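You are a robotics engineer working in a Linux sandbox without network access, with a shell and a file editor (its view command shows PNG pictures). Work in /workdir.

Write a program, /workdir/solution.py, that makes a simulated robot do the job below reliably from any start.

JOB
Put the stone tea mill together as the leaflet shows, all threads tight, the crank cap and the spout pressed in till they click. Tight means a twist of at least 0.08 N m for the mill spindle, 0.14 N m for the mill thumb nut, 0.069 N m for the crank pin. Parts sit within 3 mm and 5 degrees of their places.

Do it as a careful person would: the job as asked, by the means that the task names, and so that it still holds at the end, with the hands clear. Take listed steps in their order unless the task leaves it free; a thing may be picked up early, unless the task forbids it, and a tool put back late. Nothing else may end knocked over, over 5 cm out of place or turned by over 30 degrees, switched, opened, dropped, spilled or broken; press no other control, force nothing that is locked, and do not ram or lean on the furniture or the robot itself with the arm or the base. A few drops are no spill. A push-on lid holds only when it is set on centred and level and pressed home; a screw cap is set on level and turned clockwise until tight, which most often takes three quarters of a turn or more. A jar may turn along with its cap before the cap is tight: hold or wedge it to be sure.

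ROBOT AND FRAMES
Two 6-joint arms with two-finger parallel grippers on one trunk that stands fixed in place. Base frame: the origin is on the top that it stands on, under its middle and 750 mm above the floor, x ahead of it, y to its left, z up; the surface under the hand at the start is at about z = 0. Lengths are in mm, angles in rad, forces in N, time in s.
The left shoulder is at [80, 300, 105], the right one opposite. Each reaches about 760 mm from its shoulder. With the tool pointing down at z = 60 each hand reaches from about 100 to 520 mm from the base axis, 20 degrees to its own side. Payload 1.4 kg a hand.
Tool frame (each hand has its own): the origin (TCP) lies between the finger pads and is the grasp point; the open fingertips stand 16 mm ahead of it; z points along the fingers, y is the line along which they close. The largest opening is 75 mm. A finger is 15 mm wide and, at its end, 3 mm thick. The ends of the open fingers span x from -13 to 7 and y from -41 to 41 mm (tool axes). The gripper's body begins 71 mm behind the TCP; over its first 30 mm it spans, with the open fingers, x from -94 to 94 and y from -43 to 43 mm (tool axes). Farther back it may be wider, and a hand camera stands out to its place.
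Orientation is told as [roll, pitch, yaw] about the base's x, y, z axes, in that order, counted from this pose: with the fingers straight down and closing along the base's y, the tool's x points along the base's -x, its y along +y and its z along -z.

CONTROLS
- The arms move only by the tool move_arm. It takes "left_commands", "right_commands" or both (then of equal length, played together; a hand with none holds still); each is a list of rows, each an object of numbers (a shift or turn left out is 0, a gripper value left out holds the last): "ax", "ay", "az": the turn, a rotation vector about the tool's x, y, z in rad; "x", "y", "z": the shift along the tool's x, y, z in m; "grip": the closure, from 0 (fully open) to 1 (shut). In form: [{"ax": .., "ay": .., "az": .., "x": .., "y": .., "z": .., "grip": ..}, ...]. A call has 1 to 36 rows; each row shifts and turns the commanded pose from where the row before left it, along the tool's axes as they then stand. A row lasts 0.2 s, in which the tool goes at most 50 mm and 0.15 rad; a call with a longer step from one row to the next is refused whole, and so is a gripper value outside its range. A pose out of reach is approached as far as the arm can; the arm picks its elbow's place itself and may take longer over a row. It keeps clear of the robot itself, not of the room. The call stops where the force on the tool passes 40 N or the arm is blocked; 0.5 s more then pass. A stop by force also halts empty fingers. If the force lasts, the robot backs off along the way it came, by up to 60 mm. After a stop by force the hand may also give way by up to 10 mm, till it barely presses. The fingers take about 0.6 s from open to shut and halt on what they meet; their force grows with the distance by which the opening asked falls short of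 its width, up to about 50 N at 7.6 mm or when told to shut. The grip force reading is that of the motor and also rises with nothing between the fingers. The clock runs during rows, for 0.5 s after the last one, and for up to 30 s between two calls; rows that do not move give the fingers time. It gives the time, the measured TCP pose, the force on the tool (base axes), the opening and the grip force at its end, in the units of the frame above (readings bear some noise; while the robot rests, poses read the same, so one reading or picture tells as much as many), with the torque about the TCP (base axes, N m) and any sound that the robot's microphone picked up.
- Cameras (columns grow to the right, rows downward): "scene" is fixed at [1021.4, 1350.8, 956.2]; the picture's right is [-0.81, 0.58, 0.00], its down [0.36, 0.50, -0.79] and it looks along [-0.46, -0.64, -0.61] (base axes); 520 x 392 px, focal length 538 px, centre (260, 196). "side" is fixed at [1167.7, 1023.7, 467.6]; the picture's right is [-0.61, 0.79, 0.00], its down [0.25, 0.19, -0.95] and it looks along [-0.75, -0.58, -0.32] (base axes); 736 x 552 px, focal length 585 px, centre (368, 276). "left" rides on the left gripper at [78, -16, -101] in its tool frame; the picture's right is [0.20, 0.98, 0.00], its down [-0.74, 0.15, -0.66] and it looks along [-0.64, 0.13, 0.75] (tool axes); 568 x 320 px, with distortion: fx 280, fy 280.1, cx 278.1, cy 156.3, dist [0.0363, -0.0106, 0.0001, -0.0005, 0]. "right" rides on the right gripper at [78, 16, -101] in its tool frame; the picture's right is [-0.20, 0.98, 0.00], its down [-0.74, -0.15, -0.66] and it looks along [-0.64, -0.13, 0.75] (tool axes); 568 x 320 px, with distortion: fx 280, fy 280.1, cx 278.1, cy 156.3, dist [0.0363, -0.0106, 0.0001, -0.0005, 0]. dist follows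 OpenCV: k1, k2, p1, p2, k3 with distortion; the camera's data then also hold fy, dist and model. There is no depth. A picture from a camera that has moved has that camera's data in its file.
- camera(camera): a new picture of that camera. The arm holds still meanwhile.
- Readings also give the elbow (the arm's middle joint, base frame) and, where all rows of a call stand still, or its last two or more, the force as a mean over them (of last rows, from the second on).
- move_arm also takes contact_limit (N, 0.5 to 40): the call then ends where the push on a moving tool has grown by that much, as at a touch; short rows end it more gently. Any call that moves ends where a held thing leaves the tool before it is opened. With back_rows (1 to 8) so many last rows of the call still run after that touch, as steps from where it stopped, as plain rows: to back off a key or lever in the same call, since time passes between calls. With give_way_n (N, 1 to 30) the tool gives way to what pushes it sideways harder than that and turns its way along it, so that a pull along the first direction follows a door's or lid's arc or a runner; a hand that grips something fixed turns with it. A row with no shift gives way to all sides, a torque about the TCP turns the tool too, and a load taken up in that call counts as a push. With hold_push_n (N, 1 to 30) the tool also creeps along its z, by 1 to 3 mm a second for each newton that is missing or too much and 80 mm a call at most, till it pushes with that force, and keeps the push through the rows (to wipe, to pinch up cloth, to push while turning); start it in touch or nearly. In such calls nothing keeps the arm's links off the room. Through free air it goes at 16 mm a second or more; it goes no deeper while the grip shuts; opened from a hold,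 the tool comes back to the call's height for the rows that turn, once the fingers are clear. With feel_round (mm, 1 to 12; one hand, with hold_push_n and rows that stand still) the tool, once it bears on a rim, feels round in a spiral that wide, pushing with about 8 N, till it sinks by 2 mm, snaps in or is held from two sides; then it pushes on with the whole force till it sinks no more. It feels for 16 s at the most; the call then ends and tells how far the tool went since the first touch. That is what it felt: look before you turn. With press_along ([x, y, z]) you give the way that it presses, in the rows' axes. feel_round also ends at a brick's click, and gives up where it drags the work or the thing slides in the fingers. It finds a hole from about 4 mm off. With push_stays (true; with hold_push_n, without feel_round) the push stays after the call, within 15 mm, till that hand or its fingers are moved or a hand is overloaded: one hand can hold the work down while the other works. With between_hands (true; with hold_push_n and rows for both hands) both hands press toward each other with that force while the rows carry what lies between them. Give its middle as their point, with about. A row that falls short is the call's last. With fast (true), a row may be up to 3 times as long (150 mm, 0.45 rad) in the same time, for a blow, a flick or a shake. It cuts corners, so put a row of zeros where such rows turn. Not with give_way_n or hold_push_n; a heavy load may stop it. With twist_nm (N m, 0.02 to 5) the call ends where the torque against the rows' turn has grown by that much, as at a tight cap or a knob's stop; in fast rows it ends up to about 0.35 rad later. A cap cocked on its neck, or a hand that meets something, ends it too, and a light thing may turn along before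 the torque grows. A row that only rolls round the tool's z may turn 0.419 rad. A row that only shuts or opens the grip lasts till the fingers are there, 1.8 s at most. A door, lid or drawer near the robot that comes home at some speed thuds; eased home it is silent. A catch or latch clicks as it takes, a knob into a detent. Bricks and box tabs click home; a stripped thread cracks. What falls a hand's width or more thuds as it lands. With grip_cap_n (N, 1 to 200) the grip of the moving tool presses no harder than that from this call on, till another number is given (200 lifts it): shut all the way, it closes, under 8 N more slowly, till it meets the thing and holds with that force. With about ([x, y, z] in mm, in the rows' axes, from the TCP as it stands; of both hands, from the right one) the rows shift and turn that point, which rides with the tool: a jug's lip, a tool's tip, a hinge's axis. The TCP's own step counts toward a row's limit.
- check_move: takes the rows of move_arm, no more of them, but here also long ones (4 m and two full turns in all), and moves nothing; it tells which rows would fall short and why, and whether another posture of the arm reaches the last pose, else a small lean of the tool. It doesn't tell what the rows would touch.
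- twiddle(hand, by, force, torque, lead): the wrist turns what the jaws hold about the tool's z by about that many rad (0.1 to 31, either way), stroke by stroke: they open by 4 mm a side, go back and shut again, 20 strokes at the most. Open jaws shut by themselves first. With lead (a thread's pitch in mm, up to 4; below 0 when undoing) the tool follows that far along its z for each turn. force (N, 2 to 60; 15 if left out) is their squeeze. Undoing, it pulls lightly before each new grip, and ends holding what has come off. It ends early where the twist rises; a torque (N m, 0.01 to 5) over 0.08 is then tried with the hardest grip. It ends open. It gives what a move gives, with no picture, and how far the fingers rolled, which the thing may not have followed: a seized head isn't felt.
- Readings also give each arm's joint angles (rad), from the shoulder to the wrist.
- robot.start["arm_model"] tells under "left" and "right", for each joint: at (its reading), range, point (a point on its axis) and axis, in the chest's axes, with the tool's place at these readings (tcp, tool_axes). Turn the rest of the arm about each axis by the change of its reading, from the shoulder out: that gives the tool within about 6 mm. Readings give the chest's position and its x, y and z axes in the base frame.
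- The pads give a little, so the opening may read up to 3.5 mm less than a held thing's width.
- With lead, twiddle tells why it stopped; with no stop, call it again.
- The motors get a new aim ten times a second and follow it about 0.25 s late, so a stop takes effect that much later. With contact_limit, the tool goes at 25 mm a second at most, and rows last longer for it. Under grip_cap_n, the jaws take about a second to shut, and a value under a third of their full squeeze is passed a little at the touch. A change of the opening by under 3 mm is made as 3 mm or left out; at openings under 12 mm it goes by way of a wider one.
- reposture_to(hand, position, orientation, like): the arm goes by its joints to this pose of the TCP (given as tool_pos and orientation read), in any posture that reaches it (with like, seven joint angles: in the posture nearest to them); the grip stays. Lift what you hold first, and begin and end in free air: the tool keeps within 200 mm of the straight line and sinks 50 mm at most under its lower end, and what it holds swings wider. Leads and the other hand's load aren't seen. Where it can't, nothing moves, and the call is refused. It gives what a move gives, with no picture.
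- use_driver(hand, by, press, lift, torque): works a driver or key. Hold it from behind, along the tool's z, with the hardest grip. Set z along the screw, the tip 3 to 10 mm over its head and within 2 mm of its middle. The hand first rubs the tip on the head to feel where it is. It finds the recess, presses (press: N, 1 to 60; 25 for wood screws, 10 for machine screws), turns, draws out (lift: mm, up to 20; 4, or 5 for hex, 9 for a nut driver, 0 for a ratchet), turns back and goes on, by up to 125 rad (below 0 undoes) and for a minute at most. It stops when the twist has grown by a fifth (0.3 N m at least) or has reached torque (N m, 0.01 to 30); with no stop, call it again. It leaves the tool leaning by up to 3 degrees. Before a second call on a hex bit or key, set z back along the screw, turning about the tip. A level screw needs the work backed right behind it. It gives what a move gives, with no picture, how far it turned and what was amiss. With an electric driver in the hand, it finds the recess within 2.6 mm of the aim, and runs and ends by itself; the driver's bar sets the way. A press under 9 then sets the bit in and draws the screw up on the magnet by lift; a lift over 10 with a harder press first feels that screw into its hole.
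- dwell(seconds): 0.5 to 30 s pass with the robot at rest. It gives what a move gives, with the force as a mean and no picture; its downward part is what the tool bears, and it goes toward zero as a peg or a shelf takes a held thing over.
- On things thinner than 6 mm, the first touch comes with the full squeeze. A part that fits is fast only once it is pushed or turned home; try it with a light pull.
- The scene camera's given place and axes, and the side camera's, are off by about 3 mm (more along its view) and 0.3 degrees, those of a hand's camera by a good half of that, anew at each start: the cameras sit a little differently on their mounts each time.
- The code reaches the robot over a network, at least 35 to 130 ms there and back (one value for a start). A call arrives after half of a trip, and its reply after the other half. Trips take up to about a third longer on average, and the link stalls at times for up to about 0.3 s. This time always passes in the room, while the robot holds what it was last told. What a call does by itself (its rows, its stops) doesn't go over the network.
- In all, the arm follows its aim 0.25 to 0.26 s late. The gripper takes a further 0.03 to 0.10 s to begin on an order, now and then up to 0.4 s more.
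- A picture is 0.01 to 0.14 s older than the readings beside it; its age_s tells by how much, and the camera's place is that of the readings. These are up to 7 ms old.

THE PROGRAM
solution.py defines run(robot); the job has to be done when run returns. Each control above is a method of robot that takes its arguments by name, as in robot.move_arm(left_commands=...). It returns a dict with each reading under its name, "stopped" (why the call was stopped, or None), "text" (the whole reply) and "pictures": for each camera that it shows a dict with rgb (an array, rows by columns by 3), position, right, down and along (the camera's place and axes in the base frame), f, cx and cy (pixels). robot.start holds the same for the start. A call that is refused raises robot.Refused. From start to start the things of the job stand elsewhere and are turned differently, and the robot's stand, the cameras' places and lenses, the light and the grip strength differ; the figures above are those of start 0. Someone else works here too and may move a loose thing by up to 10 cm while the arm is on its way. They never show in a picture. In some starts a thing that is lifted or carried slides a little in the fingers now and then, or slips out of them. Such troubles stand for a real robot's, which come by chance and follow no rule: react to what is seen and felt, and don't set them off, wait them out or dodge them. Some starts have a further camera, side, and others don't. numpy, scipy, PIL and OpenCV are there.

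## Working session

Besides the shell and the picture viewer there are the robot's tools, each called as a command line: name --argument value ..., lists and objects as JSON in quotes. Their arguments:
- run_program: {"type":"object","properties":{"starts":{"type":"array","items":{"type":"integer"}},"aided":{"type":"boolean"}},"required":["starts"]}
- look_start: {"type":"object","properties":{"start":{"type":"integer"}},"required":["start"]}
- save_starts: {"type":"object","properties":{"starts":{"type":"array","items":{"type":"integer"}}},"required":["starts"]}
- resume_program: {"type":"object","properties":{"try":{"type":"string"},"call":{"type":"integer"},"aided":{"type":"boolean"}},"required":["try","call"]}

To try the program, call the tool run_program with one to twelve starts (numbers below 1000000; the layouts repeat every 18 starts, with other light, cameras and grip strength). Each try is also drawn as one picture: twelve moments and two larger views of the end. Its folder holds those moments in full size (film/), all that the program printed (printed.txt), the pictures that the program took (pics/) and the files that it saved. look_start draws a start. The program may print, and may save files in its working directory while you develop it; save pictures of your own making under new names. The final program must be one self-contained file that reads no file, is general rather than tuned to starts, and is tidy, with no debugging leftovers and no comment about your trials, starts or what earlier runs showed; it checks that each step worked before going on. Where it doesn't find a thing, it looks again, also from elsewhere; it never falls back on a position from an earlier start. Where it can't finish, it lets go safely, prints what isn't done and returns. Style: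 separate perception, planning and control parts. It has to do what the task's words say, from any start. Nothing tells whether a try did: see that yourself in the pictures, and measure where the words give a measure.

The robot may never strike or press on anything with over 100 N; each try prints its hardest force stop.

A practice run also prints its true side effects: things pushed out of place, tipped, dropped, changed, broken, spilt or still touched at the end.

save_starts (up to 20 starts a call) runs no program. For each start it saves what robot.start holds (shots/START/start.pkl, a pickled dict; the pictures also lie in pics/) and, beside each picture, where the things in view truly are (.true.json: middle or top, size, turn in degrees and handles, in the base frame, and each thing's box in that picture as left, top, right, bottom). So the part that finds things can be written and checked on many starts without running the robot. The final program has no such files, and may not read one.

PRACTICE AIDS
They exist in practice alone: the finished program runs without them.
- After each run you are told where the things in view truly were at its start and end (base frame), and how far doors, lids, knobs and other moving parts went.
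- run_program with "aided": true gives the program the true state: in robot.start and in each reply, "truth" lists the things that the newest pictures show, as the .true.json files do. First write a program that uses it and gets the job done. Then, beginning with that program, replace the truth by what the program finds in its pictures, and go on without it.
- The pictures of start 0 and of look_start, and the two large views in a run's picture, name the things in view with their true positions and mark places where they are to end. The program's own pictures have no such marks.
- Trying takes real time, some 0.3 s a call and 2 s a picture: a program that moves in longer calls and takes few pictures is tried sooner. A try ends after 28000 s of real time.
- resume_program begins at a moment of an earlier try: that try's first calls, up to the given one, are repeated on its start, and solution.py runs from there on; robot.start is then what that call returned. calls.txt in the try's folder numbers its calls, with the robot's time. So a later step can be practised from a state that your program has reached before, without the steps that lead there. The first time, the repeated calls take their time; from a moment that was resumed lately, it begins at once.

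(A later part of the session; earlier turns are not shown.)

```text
truly, at the start (base frame, mm): mill base middle [299.0, -403.0, 55.0], turned -93.0 degrees; brass sleeve middle [330.0, -189.0, 30.0], turned -90.0 degrees; runner stone middle [246.0, -647.0, 23.0], turned 88.0 degrees; crank grip middle [262.0, -189.0, 32.0], turned -90.0 degrees; copper hopper middle [503.0, -525.0, 25.0], turned -76.0 degrees; hopper lid middle [445.0, -619.0, 17.0], turned -124.0 degrees; powder bowl middle [199.0, -43.0, 17.0], turned -92.0 degrees; powder sieve middle [281.0, -29.0, 9.0], turned -95.0 degrees; mill spindle middle [330.0, -121.0, 40.0], turned -90.0 degrees; mill thumb nut middle [194.0, -121.0, 18.0], turned -90.0 degrees; crank pin middle [262.0, -121.0, 43.0], turned -90.0 degrees; crank cap middle [194.0, -189.0, 18.0], turned -90.0 degrees; bamboo spout middle [152.0, -475.0, 9.0], turned -64.0 degrees; paper cup middle [212.0, 392.0, 73.0], turned -80.0 degrees; peg board middle [262.0, -155.0, 10.0], turned -90.0 degrees; paper cup middle [203.0, 153.0, 73.0], turned -78.0 degrees
truly, at the end (base frame, mm): mill base middle [299.0, -403.0, 55.0], turned -93.0 degrees; brass sleeve middle [434.0, -429.0, 20.0], turned -31.0 degrees; runner stone middle [246.0, -647.0, 23.0], turned 88.0 degrees; crank grip middle [306.0, 131.0, 9.0], turned -136.0 degrees; copper hopper middle [503.0, -525.0, 25.0], turned -76.0 degrees; hopper lid middle [437.0, -219.0, 17.0], turned -73.0 degrees; powder bowl middle [199.0, -43.0, 17.0], turned -92.0 degrees; powder sieve middle [281.0, -29.0, 9.0], turned -95.0 degrees; mill spindle middle [326.0, -122.0, 40.0], turned -91.0 degrees; mill thumb nut middle [434.0, -360.0, 8.0], turned 143.0 degrees; crank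 pin middle [258.0, 63.0, 33.0], turned -14.0 degrees; crank cap middle [433.0, -287.0, 8.0], turned 168.0 degrees; bamboo spout middle [400.0, 100.0, 9.0], turned 45.0 degrees; paper cup middle [212.0, 392.0, 73.0], turned -80.0 degrees; paper cup middle [203.0, 153.0, 73.0], turned -78.0 degrees; peg board middle [257.0, -154.0, 10.0], turned -91.0 degrees
SURVEY t 69.2
DROPPED hopper lid row 7 call 39
TROUBLE hopper lid | dropped | call 39 in inner.bring
END lid call 62 ([436.0, -219.0, 17.0], -73.0) est (438,-214,17) tilt 0 trust 2
DROPPED mill thumb nut row 5 call 77
TROUBLE mill thumb nut | dropped | call 77 in inner.bring
DROPPED mill thumb nut row 5 call 95
TROUBLE mill thumb nut | dropped | call 95 in inner.bring
END nut call 119 ([434.0, -360.0, 8.0], 143.0) est (437,-356,8) tilt 0 trust 2
DROPPED crank cap row 7 call 134
TROUBLE crank cap | dropped | call 134 in inner.bring
DROPPED crank cap row 5 call 152
TROUBLE crank cap | dropped | call 152 in inner.bring
END cap call 175 ([433.0, -287.0, 8.0], 168.0) est (435,-287,8) tilt 0 trust 2
DROPPED bamboo spout row 6 call 190
TROUBLE bamboo spout | dropped | call 190 in inner.bring
TROUBLE bamboo spout | the bamboo spout lies otherwise than planned | call 210 in inner.bring.pick.reach_for
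END spout call 232 ([400.0, 100.0, 9.0], 45.0) est (402,102,9) tilt 0 trust 2
TROUBLE crank grip | the crank grip isn't where it was | call 237 in inner.bring.pick.reach_for.look
TROUBLE crank grip | the crank grip isn't where it was | call 285 in inner.bring.look
TROUBLE crank grip | the crank grip isn't where it was | call 294 in inner.bring.pick.reach_for.look
TROUBLE crank grip | the crank grip isn't where it was | call 305 in inner.bring.pick.reach_for.look
TROUBLE crank grip | the crank grip isn't where it was | call 318 in inner.bring.pick.reach_for.look
TROUBLE crank grip | the crank grip isn't where it was | call 333 in inner.bring.pick.reach_for.look
TROUBLE crank grip | the crank grip isn't where it was | call 343 in inner.bring.pick.reach_for.look
FAILED grip the crank grip isn't where it was
END grip call 344 ([306.0, 131.0, 9.0], -136.0) est (308,134,12) tilt 90 trust 1
DROPPED crank pin row 6 call 365
TROUBLE crank pin | dropped | call 365 in inner.bring
END pin call 405 ([258.0, 63.0, 33.0], -14.0) est (261,66,33) tilt 0 trust 2
DROPPED brass sleeve row 2 call 420
TROUBLE brass sleeve | dropped | call 420 in inner.bring
END sleeve call 524 ([434.0, -429.0, 20.0], -31.0) est (437,-426,20) tilt 0 trust 2

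start 8: the program ran to its end; ended at 1296 s after 630 calls; force stops 0; side effects: none; picture: runs/029_start8/film.png
truly, at the start (base frame, mm): mill base middle [296.0, -142.0, 55.0], turned -92.0 degrees; brass sleeve middle [317.0, 33.0, 30.0], turned -98.0 degrees; runner stone middle [197.0, -396.0, 23.0], turned 100.0 degrees; crank grip middle [250.0, 43.0, 32.0], turned -98.0 degrees; copper hopper middle [475.0, -289.0, 25.0], turned -106.0 degrees; hopper lid middle [420.0, -382.0, 17.0], turned -96.0 degrees; powder bowl middle [194.0, 248.0, 17.0], turned -67.0 degrees; powder sieve middle [282.0, 205.0, 9.0], turned -90.0 degrees; mill spindle middle [327.0, 101.0, 40.0], turned -98.0 degrees; mill thumb nut middle [192.0, 120.0, 18.0], turned -98.0 degrees; crank pin middle [260.0, 110.0, 43.0], turned -98.0 degrees; crank cap middle [183.0, 53.0, 18.0], turned -98.0 degrees; bamboo spout middle [157.0, -222.0, 9.0], turned -67.0 degrees; paper cup middle [203.0, 403.0, 73.0], turned -78.0 degrees; peg board middle [255.0, 77.0, 10.0], turned -98.0 degrees; leaflet middle [703.0, -127.0, 133.0], turned -88.0 degrees
truly, at the end (base frame, mm): mill base middle [296.0, -142.0, 55.0], turned -92.0 degrees; brass sleeve middle [413.0, 93.0, 20.0], turned -58.0 degrees; runner stone middle [197.0, -396.0, 23.0], turned 100.0 degrees; crank grip middle [446.0, 160.0, 22.0], turned -169.0 degrees; copper hopper middle [475.0, -289.0, 25.0], turned -106.0 degrees; hopper lid middle [420.0, -382.0, 17.0], turned -96.0 degrees; powder bowl middle [194.0, 248.0, 17.0], turned -67.0 degrees; powder sieve middle [282.0, 205.0, 9.0], turned -90.0 degrees; mill spindle middle [325.0, 100.0, 40.0], turned -98.0 degrees; mill thumb nut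 middle [158.0, -111.0, 8.0], turned -27.0 degrees; crank pin middle [438.0, -186.0, 33.0], turned -118.0 degrees; crank cap middle [146.0, -23.0, 8.0], turned 21.0 degrees; bamboo spout middle [406.0, 236.0, 9.0], turned -108.0 degrees; paper cup middle [203.0, 403.0, 73.0], turned -78.0 degrees; paper cup middle [212.0, 642.0, 73.0], turned -80.0 degrees
SURVEY t 52.1
DROPPED mill thumb nut row 6 call 32
TROUBLE mill thumb nut | dropped | call 32 in inner.bring
DROPPED mill thumb nut row 3 call 68
TROUBLE mill thumb nut | dropped | call 68 in inner.bring
END nut call 91 ([158.0, -111.0, 8.0], -27.0) est (156,-110,8) tilt 0 trust 2
DROPPED crank cap row 2 call 107
TROUBLE crank cap | dropped | call 107 in inner.bring
DROPPED crank cap row 7 call 125
TROUBLE crank cap | dropped | call 125 in inner.bring
TROUBLE crank cap | the crank cap isn't where it was | call 185 in inner.bring.pick.reach_for.look
TROUBLE crank cap | the crank cap isn't to be found | call 242 in inner
FAILED cap the crank cap isn't to be found
END cap call 243 ([146.0, -23.0, 8.0], 21.0) est (456,-21,8) tilt 0 trust 0
TROUBLE bamboo spout | the right arm has no clear way | call 273 in inner.bring.pick.reach_for.travel
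TROUBLE bamboo spout | the right arm has no clear way | call 279 in inner.bring.pick.reach_for.travel
DROPPED bamboo spout row 2 call 312
TROUBLE bamboo spout | dropped | call 312 in inner.bring
END spout call 339 ([372.0, 200.0, 9.0], 59.0) est (365,205,9) tilt 0 trust 2
DROPPED crank grip row 3 call 354
TROUBLE crank grip | dropped | call 354 in inner.bring
END grip call 421 ([445.0, 161.0, 22.0], -169.0) est (438,167,22) tilt 0 trust 2
DROPPED crank pin row 5 call 437
TROUBLE crank pin | dropped | call 437 in inner.bring
END pin call 467 ([438.0, -186.0, 33.0], -118.0) est (437,-180,33) tilt 0 trust 2
DROPPED brass sleeve row 6 call 482
TROUBLE brass sleeve | dropped | call 482 in inner.bring
END sleeve call 507 ([408.0, 93.0, 20.0], -55.0) est (403,100,20) tilt 0 trust 2
DROPPED bamboo spout row 5 call 524
TROUBLE bamboo spout | dropped | call 524 in inner.bring
TROUBLE bamboo spout | no arm can bring the bamboo spout to its place | call 610 in inner.bring.transfer
TROUBLE bamboo spout | no arm can bring the bamboo spout to its place | call 613 in inner.bring.transfer
TROUBLE bamboo spout | no arm can bring the bamboo spout to its place | call 616 in inner.bring.transfer
TROUBLE bamboo spout | no arm can bring the bamboo spout to its place | call 622 in inner.bring.transfer
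TROUBLE bamboo spout | no arm can bring the bamboo spout to its place | call 625 in inner.bring.transfer
TROUBLE bamboo spout | no arm can bring the bamboo spout to its place | call 628 in inner.bring.transfer
FAILED spout no arm can bring the bamboo spout to its place
END spout call 628 ([406.0, 236.0, 9.0], -108.0) est (397,242,9) tilt 0 trust 1

start 9: the program ran to its end; ended at 1244 s after 543 calls; force stops 0; side effects: none; picture: runs/029_start9/film.png
truly, at the start (base frame, mm): mill base middle [308.0, 574.0, 55.0], turned 91.0 degrees; brass sleeve middle [270.0, 389.0, 30.0], turned 90.0 degrees; runner stone middle [432.0, 839.0, 23.0], turned -115.0 degrees; crank grip middle [338.0, 389.0, 32.0], turned 90.0 degrees; copper hopper middle [137.0, 708.0, 25.0], turned 58.0 degrees; hopper lid middle [157.0, 875.0, 17.0], turned 113.0 degrees; powder bowl middle [404.0, 215.0, 17.0], turned 117.0 degrees; powder sieve middle [318.0, 245.0, 9.0], turned 90.0 degrees; mill spindle middle [270.0, 321.0, 40.0], turned 90.0 degrees; mill thumb nut middle [406.0, 321.0, 18.0], turned 90.0 degrees; crank pin middle [338.0, 321.0, 43.0], turned 90.0 degrees; crank cap middle [406.0, 389.0, 18.0], turned 90.0 degrees; bamboo spout middle [445.0, 550.0, 9.0], turned 116.0 degrees; paper cup middle [388.0, -192.0, 73.0], turned 100.0 degrees; peg board middle [338.0, 355.0, 10.0], turned 90.0 degrees; paper cup middle [397.0, 47.0, 73.0], turned 102.0 degrees
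truly, at the end (base frame, mm): mill base middle [308.0, 574.0, 55.0], turned 91.0 degrees; brass sleeve middle [270.0, 389.0, 30.0], turned 90.0 degrees; runner stone middle [432.0, 839.0, 23.0], turned -115.0 degrees; crank grip middle [338.0, 389.0, 32.0], turned 90.0 degrees; copper hopper middle [160.0, 655.0, 25.0], turned 177.0 degrees; hopper lid middle [164.0, 483.0, 17.0], turned 98.0 degrees; powder bowl middle [404.0, 215.0, 17.0], turned 117.0 degrees; powder sieve middle [318.0, 245.0, 9.0], turned 90.0 degrees; mill spindle middle [162.0, 550.0, 30.0], turned 178.0 degrees; mill thumb nut middle [234.0, 163.0, 8.0], turned 105.0 degrees; crank pin middle [338.0, 321.0, 43.0], turned 90.0 degrees; crank cap middle [338.0, 435.0, 10.0], turned 133.0 degrees; bamboo spout middle [166.0, 129.0, 9.0], turned 151.0 degrees; peg board middle [338.0, 355.0, 10.0], turned 90.0 degrees; paper cup middle [388.0, -192.0, 73.0], turned 100.0 degrees; paper cup middle [397.0, 47.0, 73.0], turned 102.0 degrees
SURVEY t 211.7
DROPPED mill spindle row 3 call 91
TROUBLE mill spindle | dropped | call 91 in inner.bring
END spindle call 114 ([162.0, 550.0, 30.0], 178.0) est (156,556,30) tilt 0 trust 2
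DROPPED copper hopper row 7 call 129
TROUBLE copper hopper | dropped | call 129 in inner.bring
END hopper call 174 ([160.0, 655.0, 25.0], 177.0) est (155,662,25) tilt 0 trust 2
DROPPED hopper lid row 7 call 191
TROUBLE hopper lid | dropped | call 191 in inner.bring
END lid call 214 ([164.0, 483.0, 17.0], 98.0) est (158,490,17) tilt 0 trust 2
DROPPED mill thumb nut row 3 call 229
TROUBLE mill thumb nut | dropped | call 229 in inner.bring
DROPPED mill thumb nut row 1 call 247
TROUBLE mill thumb nut | dropped | call 247 in inner.bring
END nut call 270 ([234.0, 163.0, 8.0], 105.0) est (225,169,8) tilt 0 trust 2
DROPPED crank cap row 5 call 287
TROUBLE crank cap | dropped | call 287 in inner.bring
TROUBLE crank cap | the crank cap isn't to be found | call 338 in inner
TROUBLE crank cap | the crank cap isn't to be found | call 424 in inner
FAILED cap the crank cap isn't to be found
END cap call 425 ([338.0, 435.0, 10.0], 133.0) est (339,436,10) tilt 90 trust 0
DROPPED bamboo spout row 5 call 469
TROUBLE bamboo spout | dropped | call 469 in inner.bring
TROUBLE bamboo spout | the bamboo spout lies otherwise than planned | call 477 in inner.bring.pick.reach_for
TROUBLE bamboo spout | the left arm has no clear way | call 496 in inner.bring.put_down.travel
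TROUBLE bamboo spout | the bamboo spout isn't where it was | call 511 in inner.bring.pick.reach_for.look
END spout call 541 ([166.0, 129.0, 9.0], 151.0) est (156,135,9) tilt 0 trust 2

start 11: the program ran to its end; ended at 1191 s after 612 calls; force stops 0; side effects: none; picture: runs/029_start11/film.png
truly, at the start (base frame, mm): mill base middle [304.0, -397.0, 55.0], turned -89.0 degrees; brass sleeve middle [320.0, -187.0, 30.0], turned -88.0 degrees; runner stone middle [212.0, -672.0, 23.0], turned 63.0 degrees; crank grip middle [252.0, -189.0, 32.0], turned -88.0 degrees; copper hopper middle [451.0, -537.0, 25.0], turned -97.0 degrees; hopper lid middle [433.0, -705.0, 17.0], turned -78.0 degrees; powder bowl middle [157.0, -25.0, 17.0], turned -66.0 degrees; powder sieve middle [256.0, -1.0, 9.0], turned -94.0 degrees; mill spindle middle [317.0, -119.0, 40.0], turned -88.0 degrees; mill thumb nut middle [182.0, -124.0, 18.0], turned -88.0 degrees; crank pin middle [250.0, -121.0, 43.0], turned -88.0 degrees; crank cap middle [184.0, -192.0, 18.0], turned -88.0 degrees; bamboo spout middle [184.0, -435.0, 9.0], turned -88.0 degrees; paper cup middle [212.0, 392.0, 73.0], turned -80.0 degrees; peg board middle [251.0, -155.0, 10.0], turned -88.0 degrees; paper cup middle [203.0, 153.0, 73.0], turned -78.0 degrees
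truly, at the end (base frame, mm): mill base middle [304.0, -397.0, 55.0], turned -89.0 degrees; brass sleeve middle [438.0, -354.0, 20.0], turned 134.0 degrees; runner stone middle [212.0, -672.0, 23.0], turned 63.0 degrees; crank grip middle [251.0, -190.0, 32.0], turned -88.0 degrees; copper hopper middle [440.0, -179.0, 25.0], turned 59.0 degrees; hopper lid middle [407.0, 102.0, 17.0], turned -16.0 degrees; powder bowl middle [157.0, -25.0, 17.0], turned -66.0 degrees; powder sieve middle [256.0, -1.0, 9.0], turned -94.0 degrees; mill spindle middle [443.0, -285.0, 30.0], turned -140.0 degrees; mill thumb nut middle [439.0, -424.0, 8.0], turned 161.0 degrees; crank pin middle [248.0, -122.0, 43.0], turned -88.0 degrees; crank cap middle [200.0, -72.0, 10.0], turned -19.0 degrees; bamboo spout middle [160.0, -496.0, 9.0], turned -75.0 degrees; paper cup middle [212.0, 392.0, 73.0], turned -80.0 degrees; paper cup middle [203.0, 153.0, 73.0], turned -78.0 degrees; peg board middle [249.0, -156.0, 10.0], turned -88.0 degrees
SURVEY t 131.7
DROPPED brass sleeve row 1 call 63
TROUBLE brass sleeve | dropped | call 63 in inner.bring
END sleeve call 86 ([438.0, -354.0, 20.0], 134.0) est (434,-356,20) tilt 0 trust 2
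DROPPED bamboo spout row 1 call 101
TROUBLE bamboo spout | dropped | call 101 in inner.bring
END spout call 124 ([160.0, -496.0, 9.0], -75.0) est (155,-496,9) tilt 0 trust 2
DROPPED mill spindle row 6 call 139
TROUBLE mill spindle | dropped | call 139 in inner.bring
END spindle call 173 ([443.0, -285.0, 30.0], -140.0) est (439,-287,30) tilt 0 trust 2
DROPPED copper hopper row 4 call 188
TROUBLE copper hopper | dropped | call 188 in inner.bring
TROUBLE copper hopper | the fingers missed the copper hopper | call 202 in inner.bring.pick
TROUBLE copper hopper | the fingers missed the copper hopper | call 218 in inner.bring.pick
TROUBLE copper hopper | the fingers missed the copper hopper | call 234 in inner.bring.pick
TROUBLE copper hopper | the fingers missed the copper hopper | call 251 in inner.bring.pick
END hopper call 323 ([440.0, -179.0, 25.0], 59.0) est (436,-181,25) tilt 0 trust 2
DROPPED hopper lid row 5 call 340
TROUBLE hopper lid | dropped | call 340 in inner.bring
END lid call 366 ([407.0, 102.0, 17.0], -16.0) est (401,101,17) tilt 0 trust 2
DROPPED mill thumb nut row 5 call 383
TROUBLE mill thumb nut | dropped | call 383 in inner.bring
DROPPED mill thumb nut row 5 call 404
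TROUBLE mill thumb nut | dropped | call 404 in inner.bring
END nut call 427 ([439.0, -424.0, 8.0], 161.0) est (434,-425,8) tilt 0 trust 2
DROPPED crank cap row 1 call 442
TROUBLE crank cap | dropped | call 442 in inner.bring
DROPPED crank cap row 4 call 460
TROUBLE crank cap | dropped | call 460 in inner.bring
TROUBLE crank cap | the crank cap isn't to be found | call 523 in inner
TROUBLE crank cap | the crank cap isn't to be found | call 609 in inner
FAILED cap the crank cap isn't to be found
END cap call 610 ([200.0, -72.0, 10.0], -19.0) est (195,-88,8) tilt 0 trust 0

start 12: the program ran to its end; ended at 1060 s after 532 calls; force stops 0; side effects: none; picture: runs/029_start12/film.png
truly, at the start (base frame, mm): mill base middle [316.0, -195.0, 55.0], turned -89.0 degrees; brass sleeve middle [312.0, -4.0, 30.0], turned -85.0 degrees; runner stone middle [190.0, -455.0, 23.0], turned 104.0 degrees; crank grip middle [244.0, -9.0, 32.0], turned -85.0 degrees; copper hopper middle [477.0, -362.0, 25.0], turned -96.0 degrees; hopper lid middle [456.0, -455.0, 17.0], turned -118.0 degrees; powder bowl middle [202.0, 197.0, 17.0], turned -107.0 degrees; powder sieve middle [282.0, 155.0, 9.0], turned -90.0 degrees; mill spindle middle [307.0, 64.0, 40.0], turned -85.0 degrees; mill thumb nut middle [171.0, 53.0, 18.0], turned -85.0 degrees; crank pin middle [239.0, 58.0, 43.0], turned -85.0 degrees; crank cap middle [177.0, -15.0, 18.0], turned -85.0 degrees; bamboo spout middle [168.0, -165.0, 9.0], turned -121.0 degrees; paper cup middle [203.0, 353.0, 73.0], turned -78.0 degrees; leaflet middle [693.0, -190.0, 133.0], turned -90.0 degrees; peg board middle [242.0, 24.0, 10.0], turned -85.0 degrees
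truly, at the end (base frame, mm): mill base middle [316.0, -195.0, 55.0], turned -89.0 degrees; brass sleeve middle [401.0, -392.0, 20.0], turned -120.0 degrees; runner stone middle [190.0, -455.0, 23.0], turned 104.0 degrees; crank grip middle [402.0, 100.0, 22.0], turned -91.0 degrees; copper hopper middle [477.0, -362.0, 25.0], turned -96.0 degrees; hopper lid middle [456.0, -455.0, 17.0], turned -118.0 degrees; powder bowl middle [202.0, 197.0, 17.0], turned -107.0 degrees; powder sieve middle [282.0, 155.0, 9.0], turned -90.0 degrees; mill spindle middle [305.0, 64.0, 40.0], turned -85.0 degrees; mill thumb nut middle [262.0, -392.0, 8.0], turned 179.0 degrees; crank pin middle [243.0, 13.0, 23.0], turned -148.0 degrees; crank cap middle [130.0, -152.0, 10.0], turned -25.0 degrees; bamboo spout middle [156.0, -111.0, 9.0], turned 90.0 degrees; paper cup middle [203.0, 353.0, 73.0], turned -78.0 degrees
r.bring
DROPPED mill thumb nut row 2 call 100
TROUBLE mill thumb nut | dropped | call 100 in inner.bring
TROUBLE mill thumb nut | no arm can bring the mill thumb nut to its place | call 105 in inner.bring.transfer
END nut call 130 ([262.0, -392.0, 8.0], 179.0) est (259,-391,8) tilt 0 trust 2
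DROPPED crank cap row 7 call 145
TROUBLE crank cap | dropped | call 145 in inner.bring
DROPPED crank cap row 7 call 163
TROUBLE crank cap | dropped | call 163 in inner.bring
TROUBLE crank cap | the crank cap isn't where it was | call 195 in inner.bring.pick.reach_for.look
TROUBLE crank cap | the crank cap isn't where it was | call 217 in inner.bring.pick.reach_for.look
TROUBLE crank cap | the crank cap isn't where it was | call 244 in inner.bring.pick.reach_for.look
TROUBLE crank cap | the crank cap isn't where it was | call 263 in inner.bring.pick.reach_for.look
TROUBLE crank cap | the crank cap isn't where it was | call 283 in inner.bring.pick.reach_for.look
FAILED cap the crank cap isn't where it was
END cap call 284 ([130.0, -152.0, 10.0], -25.0) est (285,102,10) tilt 90 trust 1
DROPPED bamboo spout row 1 call 324
TROUBLE bamboo spout | dropped | call 324 in inner.bring
TROUBLE bamboo spout | the fingers missed the bamboo spout | call 339 in inner.bring.pick
END spout call 367 ([156.0, -111.0, 9.0], 90.0) est (156,-109,9) tilt 0 trust 2
DROPPED crank grip row 2 call 384
TROUBLE crank grip | dropped | call 384 in inner.bring
END grip call 407 ([402.0, 100.0, 22.0], -91.0) est (403,102,22) tilt 0 trust 2
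DROPPED crank pin row 2 call 422
TROUBLE crank pin | dropped | call 422 in inner.bring
TROUBLE crank pin | the crank pin isn't where it was | call 430 in inner.bring.pick.reach_for.look
TROUBLE crank pin | the crank pin isn't where it was | call 442 in inner.bring.pick.reach_for.look
TROUBLE crank pin | the crank pin isn't where it was | call 451 in inner.bring.pick.reach_for.look
TROUBLE crank pin | the crank pin isn't where it was | call 460 in inner.bring.pick.reach_for.look
TROUBLE crank pin | the crank pin isn't where it was | call 470 in inner.bring.pick.reach_for.look
TROUBLE crank pin | the crank pin isn't where it was | call 479 in inner.bring.pick.reach_for.look
FAILED pin the crank pin isn't where it was
END pin call 480 ([243.0, 13.0, 23.0], -148.0) est (238,57,43) tilt 2 trust 0
DROPPED brass sleeve row 2 call 506
TROUBLE brass sleeve | dropped | call 506 in inner.bring
END sleeve call 530 ([401.0, -392.0, 20.0], -120.0) est (401,-390,20) tilt 0 trust 2

start 13: the program ran to its end; ended at 1064 s after 526 calls; force stops 0; side effects: none; picture: runs/029_start13/film.png
truly, at the start (base frame, mm): mill base middle [256.0, -143.0, 55.0], turned -89.0 degrees; brass sleeve middle [266.0, 38.0, 30.0], turned -87.0 degrees; runner stone middle [182.0, -379.0, 23.0], turned 102.0 degrees; crank grip middle [198.0, 35.0, 32.0], turned -87.0 degrees; copper hopper middle [363.0, -328.0, 25.0], turned -111.0 degrees; hopper lid middle [375.0, -459.0, 17.0], turned -120.0 degrees; powder bowl middle [20.0, 139.0, 17.0], turned -61.0 degrees; powder sieve middle [188.0, 217.0, 9.0], turned -81.0 degrees; mill spindle middle [262.0, 106.0, 40.0], turned -87.0 degrees; mill thumb nut middle [126.0, 99.0, 18.0], turned -87.0 degrees; crank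 pin middle [194.0, 103.0, 43.0], turned -87.0 degrees; crank cap middle [130.0, 31.0, 18.0], turned -87.0 degrees; bamboo spout middle [101.0, -177.0, 9.0], turned -80.0 degrees; leaflet middle [622.0, -192.0, 133.0], turned -90.0 degrees; paper cup middle [153.0, 403.0, 73.0], turned -78.0 degrees; peg board middle [196.0, 69.0, 10.0], turned -87.0 degrees
truly, at the end (base frame, mm): mill base middle [322.0, -163.0, 55.0], turned -96.0 degrees; brass sleeve middle [271.0, -11.0, -1.0], turned -179.0 degrees; runner stone middle [182.0, -379.0, 23.0], turned 102.0 degrees; crank grip middle [285.0, -425.0, 11.0], turned 99.0 degrees; copper hopper middle [363.0, -328.0, 25.0], turned -111.0 degrees; hopper lid middle [375.0, -459.0, 17.0], turned -120.0 degrees; powder bowl middle [20.0, 139.0, 17.0], turned -61.0 degrees; powder sieve middle [188.0, 217.0, 9.0], turned -81.0 degrees; mill spindle middle [260.0, 106.0, 40.0], turned -87.0 degrees; mill thumb nut middle [125.0, 99.0, 18.0], turned -87.0 degrees; crank pin middle [437.0, -249.0, 33.0], turned -95.0 degrees; crank cap middle [129.0, 31.0, 18.0], turned -87.0 degrees; bamboo spout middle [156.0, -72.0, 9.0], turned 90.0 degrees; paper cup middle [153.0, 403.0, 73.0], turned -78.0 degrees; paper cup middle [162.0, 642.0, 73.0], turned -80.0 degrees; leaflet middle [622.0, -192.0, 133.0], turned -90.0 degrees
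SURVEY t 136.7
DROPPED crank grip row 7 call 67
TROUBLE crank grip | dropped | call 67 in inner.bring
TROUBLE crank grip | the crank grip isn't where it was | call 112 in inner.bring.look
TROUBLE crank grip | the crank grip isn't where it was | call 155 in inner.bring.look
TROUBLE crank grip | the crank grip isn't where it was | call 163 in inner.bring.pick.reach_for.look
TROUBLE crank grip | the crank grip isn't where it was | call 175 in inner.bring.pick.reach_for.look
TROUBLE crank grip | the crank grip isn't where it was | call 182 in inner.bring.pick.reach_for.look
TROUBLE crank grip | the crank grip isn't where it was | call 232 in inner.bring.pick.reach_for.look
FAILED grip the crank grip isn't where it was
END grip call 234 ([285.0, -425.0, 11.0], 99.0) est (283,-427,12) tilt 90 trust 1
DROPPED crank pin row 7 call 259
TROUBLE crank pin | dropped | call 259 in inner.bring
END pin call 285 ([437.0, -249.0, 33.0], -95.0) est (435,-252,33) tilt 0 trust 2
DROPPED brass sleeve row 6 call 300
TROUBLE brass sleeve | dropped | call 300 in inner.bring
TROUBLE brass sleeve | the brass sleeve isn't to be found | call 343 in inner
TROUBLE brass sleeve | the brass sleeve isn't to be found | call 421 in inner
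FAILED sleeve the brass sleeve isn't to be found
END sleeve call 422 ([271.0, -11.0, -1.0], -179.0) est (430,-69,11) tilt 90 trust 0
TROUBLE bamboo spout | the right arm is at the end of its reach | call 459 in inner.bring.pick.reach_for.go
DROPPED bamboo spout row 6 call 496
TROUBLE bamboo spout | dropped | call 496 in inner.bring
END spout call 524 ([156.0, -72.0, 9.0], 90.0) est (154,-74,9) tilt 0 trust 2
```

```bash
cd /workdir && cat tmp/u2.py; cat dev/rp.py; cat tmp/u4.py; sed -n 1,80p dev/dv.py; cat runs/029_start2/printed.txt | head -50
```

```text
import sys; sys.path.insert(0,'/workdir/dev')
from dv import *
def crops(run,lo,hi,p,half=22,most=6,scale=6):
    out=[]
    for f in sorted(glob.glob(f'/workdir/runs/{run}/d/*.pkl')):
        n=int(f[-8:-4])
        if lo<=n<=hi:
            sc,v=dump(run,n); C=v.camera.pose; p=np.array(p,float)
            if v.covers(C,p[None],half)[0]:
                d=np.linalg.norm(p-C[:3,3]); c=np.round(v.pixels(C,p)).astype(int)
                im=cv2.resize(v.rgb[c[1]-half:c[1]+half,c[0]-half:c[0]+half,::-1],None,fx=scale,fy=scale,interpolation=cv2.INTER_CUBIC)
                cv2.putText(im,f'{run[-2:]}:{n} d{d:.0f}',(4,16),0,.5,(0,255,255),1); out.append((d,im))
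    return [im for d,im in sorted(out,key=lambda a:a[0])[:most]]
if __name__=='__main__':
    ims=crops('017_start0',38,207,(173,121,8),most=5)+crops('017_start16',130,200,(324,-312,8),most=5)
    cv2.imwrite('/workdir/tmp/a.png',tile(ims,5))
"""replay the finder on dumps"""
from dv import *
class FakeTool:
    def __init__(s,k,a): s.kinematics,s.angles=k,a
_r=Fake(0); KIN=[Kinematics(_r.start,s) for s in('left','right')]
def renew(sc):
    for t in sc.things.values():
        n=Thing(Filter(),t.name,SHAPES[t.name]); t.shape,t.corners,t.middle,t.size,t.outline,t.rests=n.shape,n.corners,n.middle,n.size,n.outline,n.rests
        if not hasattr(t,'anchor'): t.anchor=None
def finder(sc,v):
    tools=[FakeTool(k,k.solve(arm_pose(type('A',(),dict(kinematics=k)),20*DEG,290,330,50*DEG))[0]) for k in KIN]
    if v.hand:
        T=v.camera.parent; T.load=getattr(T,'load',0.); tools[int(T.kinematics.base[1]<0)]=T
    return Finder(sc,tools)
def matches(run,n,name,anchor):
    sc,v=dump(run,n); renew(sc); F=finder(sc,v); t=sc[name]; t.trust=0; t.anchor=np.array(anchor,float); out=[]
    for k,rest in enumerate(t.rests):
        for s,fr,c in F._matches(v,t,rest,None): out.append((round(s,2),k,carry(fr,t.middle).round(),bool(c)))
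    return sorted(out,key=lambda a:-a[0]),sc,v
import sys; sys.path.insert(0,'/workdir/dev')
from rp import *
ims=[]
for run,ns,p in(('017_start0',(43,95,136,163,202),(170,124,8)),):
    for n in ns:
        sc,v=dump(run,n); renew(sc); F=finder(sc,v); t=sc['mill thumb nut']; t.trust=0; t.anchor=np.array(p,float); rest=t.rests[2]
        pl=F._patches(v,t,rest); d=np.linalg.norm((pl-p)[:,:2],axis=1); k=d.argmin() if len(d) else -1
        fr=shift(*p[:2])@rest; s,fr=F._slide(v,t,rest,fr,16,.8); s2,fr=F._slide(v,t,rest,fr,40,.1)
        fit=F._adopt(v,t,fr); print(n,'patch rank',k,d[k].round() if k>=0 else '', 'slide %.2f %.2f fit %.2f colour %.2f hold %.2f'%(s,s2,fit,F._colour_fit(v,t),F._hold(v,t)),sc.observe(v,[t],0).get(t),t.pose[:3,3], F.shown(v,t))
        c=v.pixels(v.camera.pose,carry(t.pose,t.middle)); h=18; x0,y0=np.round(c-h).astype(int); b=(x0,y0,x0+2*h,y0+2*h)
        print(v.read(v.pixels(v.camera.pose,carry(t.pose,[[(6.5,0,0),(-6.5,0,0),(0,0,0),(11,0,5),(-11,0,5),(0,11,5),(0,-11,5)]])))[0].round())
        ims.append(np.vstack([overlay(sc,v,[],8,str(n),1,b),overlay(sc,v,[t],8,'',1,b)]))
cv2.imwrite('/workdir/tmp/a.png',tile(ims,5))
"""dev helpers around lib"""
import sys,pickle,glob,json,time,re,os
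from dataclasses import replace
from lib import *
np.set_printoptions(precision=2,suppress=True,linewidth=170)
def nat(s): return [int(t) if t.isdigit() else t for t in re.split(r'(\d+)',s)]
HEIGHT={'mill base':110,'peg board':20,'mill spindle':59.3,'brass sleeve':40,'runner stone':46,'mill thumb nut':17,'crank pin':65,'crank grip':44,'crank cap':16,'copper hopper':50,'hopper lid':33,'powder bowl':34,'powder sieve':18,'bamboo spout':18,'paper cup':146,'other paper cup':146,'leaflet':265}
def true_pose(t):
    T=upright(*t['centre'],np.radians(t['yaw']))@shift(z=-HEIGHT[t['name']]/2)
    return T@shift({'mill base':-40,'runner stone':22.5}.get(t['name'],0))
def shot_truth(k):
    T={}
    for f in glob.glob(f'/workdir/shots/{k}/pics/*.true.json'):
        for t in json.load(open(f))['things']:
            if t['name']=='paper cup' and 'paper cup' in T and T['paper cup']['centre']!=t['centre']: T['other paper cup']=t
            else: T[t['name']]=t
    if 'leaflet' not in T and k in LEAF: T['leaflet']=dict(name='leaflet',centre=[*LEAF[k][:2],133],yaw=LEAF[k][2])
    return T
LEAF={0:(-59,641,89),3:(-22,643,89),4:(-96,640,90),5:(-107,679,89),6:(-106,712,89),7:(704,-436,-91),9:(-96,640,90),14:(42,628,94)}
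def seed(scene,truth,sig=1.0,noise=0,rng=None):
    for n,t in truth.items():
        if n in SHAPES and n not in PEGS:
            T=true_pose(t); T[2,3]=0
            if noise: T[:2,3]+=rng.normal(0,noise,2)
            scene[n].put(None,T,spread(max(sig,noise),.3,.002,.015 if n in('mill base','peg board','runner stone','bamboo spout','leaflet') else 0)); scene[n].trust=2
    for n,p in PEGS.items(): scene[n].put(scene['peg board'],shift(*p),spread(.4,.1,.005,0))
def overlay(scene,view,things=None,scale=2,label='',gamma=.8,crop=None):
    things=[t for t in scene.things.values() if t.known] if things is None else things
    im=cv2.resize((255*(view.rgb[:,:,::-1]/255.)**gamma).astype(np.uint8),None,fx=scale,fy=scale,interpolation=cv2.INTER_CUBIC)
    for t,e in scene.edges(view,things).items():
        if len(e)==0: continue
        m,c=e.measure(view,.45)
        for u,ok in zip(e.pixels,(c>0)&(np.abs(m)<.9)):
            cv2.circle(im,tuple(np.round(((u+.5)*scale-.5)*16).astype(int).tolist()),13,(0,255,0) if ok else (0,0,255),-1,cv2.LINE_AA,4)
    if crop: im=im[int(crop[1]*scale):int(crop[3]*scale),int(crop[0]*scale):int(crop[2]*scale)].copy()
    cv2.putText(im,label,(4,16),0,.5,(0,255,255),1); return im
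def tile(ims,cols):
    h=max(i.shape[0] for i in ims);w=max(i.shape[1] for i in ims)
    ims=[cv2.copyMakeBorder(i,0,h-i.shape[0],0,w-i.shape[1],0) for i in ims]
    while len(ims)%cols: ims.append(np.zeros_like(ims[0]))
    return np.vstack([np.hstack(ims[i:i+cols]) for i in range(0,len(ims),cols)])
class Fake:
    def __init__(s,k): s.start=pickle.load(open(f'/workdir/shots/{k}/start.pkl','rb'))
    def camera(s,camera): return {'pictures':{camera:s.pic}}
def short(sh): return ' '.join('%s=%.2f'%(t.name.split()[-1],v) for t,v in sh.items())
def dpose(A,B):
    D=inverse(A)@B; return np.r_[D[:3,3],turn_vector(D[:3,:3])/DEG]
def reshape(t):
    n=Thing(Filter(),t.name,SHAPES.get(t.name.rstrip(' 0123456789'),t.shape)); t.shape,t.corners,t.middle,t.size=n.shape,n.corners,n.middle,n.size
def upgrade(sc):
    for n in SHAPES:
        if n not in sc.things:
            sc.things[n]=Thing(sc.estimate,n,SHAPES[n])
            if n=='crank': sc[n].put(sc['runner stone'],np.eye(4),np.zeros(6))
    for t in sc.things.values(): reshape(t)
def dump(run,n):
    sc,cam,hand,rgb,focal,centre,lens=pickle.load(open(f'/workdir/runs/{run}/d/{n:04d}.pkl','rb'))
    return sc,View(dict(rgb=rgb,f=focal[0],fy=focal[1],cx=centre[0]+.5,cy=centre[1]+.5,dist=lens),cam,hand)
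def replay(s):
    """survey of run 013: job, truth and a generator of views"""
    st,rec,truth=pickle.load(open(f'/workdir/runs/013_start{s}/survey.pkl','rb'))
    r=Fake(s%18); r.start=st; job=Assembly(r)
    def views():
        for side,rep,p in rec:
            if side=='scene':
                cam=Frame(job.scene.estimate); cam.put(None,picture_pose(p),spread(3,5,.005,.005)); yield side,View(p,cam)
            else:
                a=job.arms[side=='right']; a.reply=rep; r.pic=p; yield side,a.view()
    return job,truth,views()
SURVEYS=(18,19,21,22,23,24,25,26,27,30,31,32)
SURVEY t 120.6
DROPPED mill thumb nut row 6 call 56
TROUBLE mill thumb nut | dropped | call 56 in inner.bring
TROUBLE mill thumb nut | the right arm stopped in row 1 (right hand): the held thing left the tool; the commanded pose is now the measu | call 74 in inner.bring.put_down.travel
DROPPED mill thumb nut row 2 call 96
TROUBLE mill thumb nut | dropped | call 96 in inner.bring
TROUBLE mill thumb nut | the mill thumb nut isn't where it was | call 106 in inner.bring.pick.reach_for.look
END nut call 139 ([227.0, -424.0, 8.0], 134.0) est (224,-425,8) tilt 0 trust 2
DROPPED crank cap row 1 call 155
TROUBLE crank cap | dropped | call 155 in inner.bring
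DROPPED crank cap row 3 call 173
TROUBLE crank cap | dropped | call 173 in inner.bring
END cap call 197 ([299.0, -390.0, 8.0], -106.0) est (297,-390,8) tilt 0 trust 2
TROUBLE bamboo spout | the bamboo spout lies otherwise than planned | call 202 in inner.bring.pick.reach_for
TROUBLE bamboo spout | no arm can bring the bamboo spout to its place | call 203 in inner.bring.transfer
TROUBLE bamboo spout | no arm can bring the bamboo spout to its place | call 206 in inner.bring.transfer
TROUBLE bamboo spout | no arm can bring the bamboo spout to its place | call 209 in inner.bring.transfer
TROUBLE bamboo spout | no arm can bring the bamboo spout to its place | call 212 in inner.bring.transfer
TROUBLE bamboo spout | no arm can bring the bamboo spout to its place | call 215 in inner.bring.transfer
TROUBLE bamboo spout | no arm can bring the bamboo spout to its place | call 220 in inner.bring.transfer
FAILED spout no arm can bring the bamboo spout to its place
END spout call 220 ([58.0, -122.0, 9.0], -112.0) est (55,-124,9) tilt 0 trust 1
DROPPED crank grip row 3 call 241
TROUBLE crank grip | dropped | call 241 in inner.bring
END grip call 264 ([275.0, 207.0, 10.0], -81.0) est (261,206,22) tilt 0 trust 2
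DROPPED crank pin row 6 call 279
TROUBLE crank pin | dropped | call 279 in inner.bring
TROUBLE crank pin | there is no room to put the crank pin down | call 305 in inner.bring.put_aside
TROUBLE crank pin | there is no room to put the crank pin down | call 307 in inner.bring.put_aside
TROUBLE crank pin | there is no room to put the crank pin down | call 309 in inner.bring.put_aside
TROUBLE crank pin | there is no room to put the crank pin down | call 311 in inner.bring.put_aside
TROUBLE crank pin | there is no room to put the crank pin down | call 313 in inner.bring.put_aside
TROUBLE crank pin | there is no room to put the crank pin down | call 315 in inner.bring.put_aside
FAILED pin there is no room to put the crank pin down
END pin call 317 ([222.0, 77.0, 167.0], -99.0) est (218,76,168) tilt 0 trust 2
TROUBLE crank pin | there is no room to put the crank pin down | call 317 in leave.put_aside
TROUBLE crank pin | there is no room to put the crank pin down | call 319 in leave.put_aside
TROUBLE crank pin | there is no room to put the crank pin down | call 321 in leave.put_aside
TROUBLE crank pin | there is no room to put the crank pin down | call 323 in leave.put_aside
TROUBLE crank pin | there is no room to put the crank pin down | call 325 in leave.put_aside
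DROPPED brass sleeve row 4 call 342
TROUBLE brass sleeve | dropped | call 342 in inner.bring
END sleeve call 365 ([283.0, -325.0, 10.0], -118.0) est (265,-321,20) tilt 0 trust 2
TROUBLE crank pin | there is no room to put the crank pin down | call 365 in leave.put_aside
TROUBLE bamboo spout | no arm can bring the bamboo spout to its place | call 378 in inner.bring.transfer
TROUBLE bamboo spout | no arm can bring the bamboo spout to its place | call 381 in inner.bring.transfer
TROUBLE bamboo spout | no arm can bring the bamboo spout to its place | call 384 in inner.bring.transfer
TROUBLE bamboo spout | no arm can bring the bamboo spout to its place | call 387 in inner.bring.transfer
TROUBLE bamboo spout | no arm can bring the bamboo spout to its place | call 390 in inner.bring.transfer
TROUBLE bamboo spout | no arm can bring the bamboo spout to its place | call 393 in inner.bring.transfer
```

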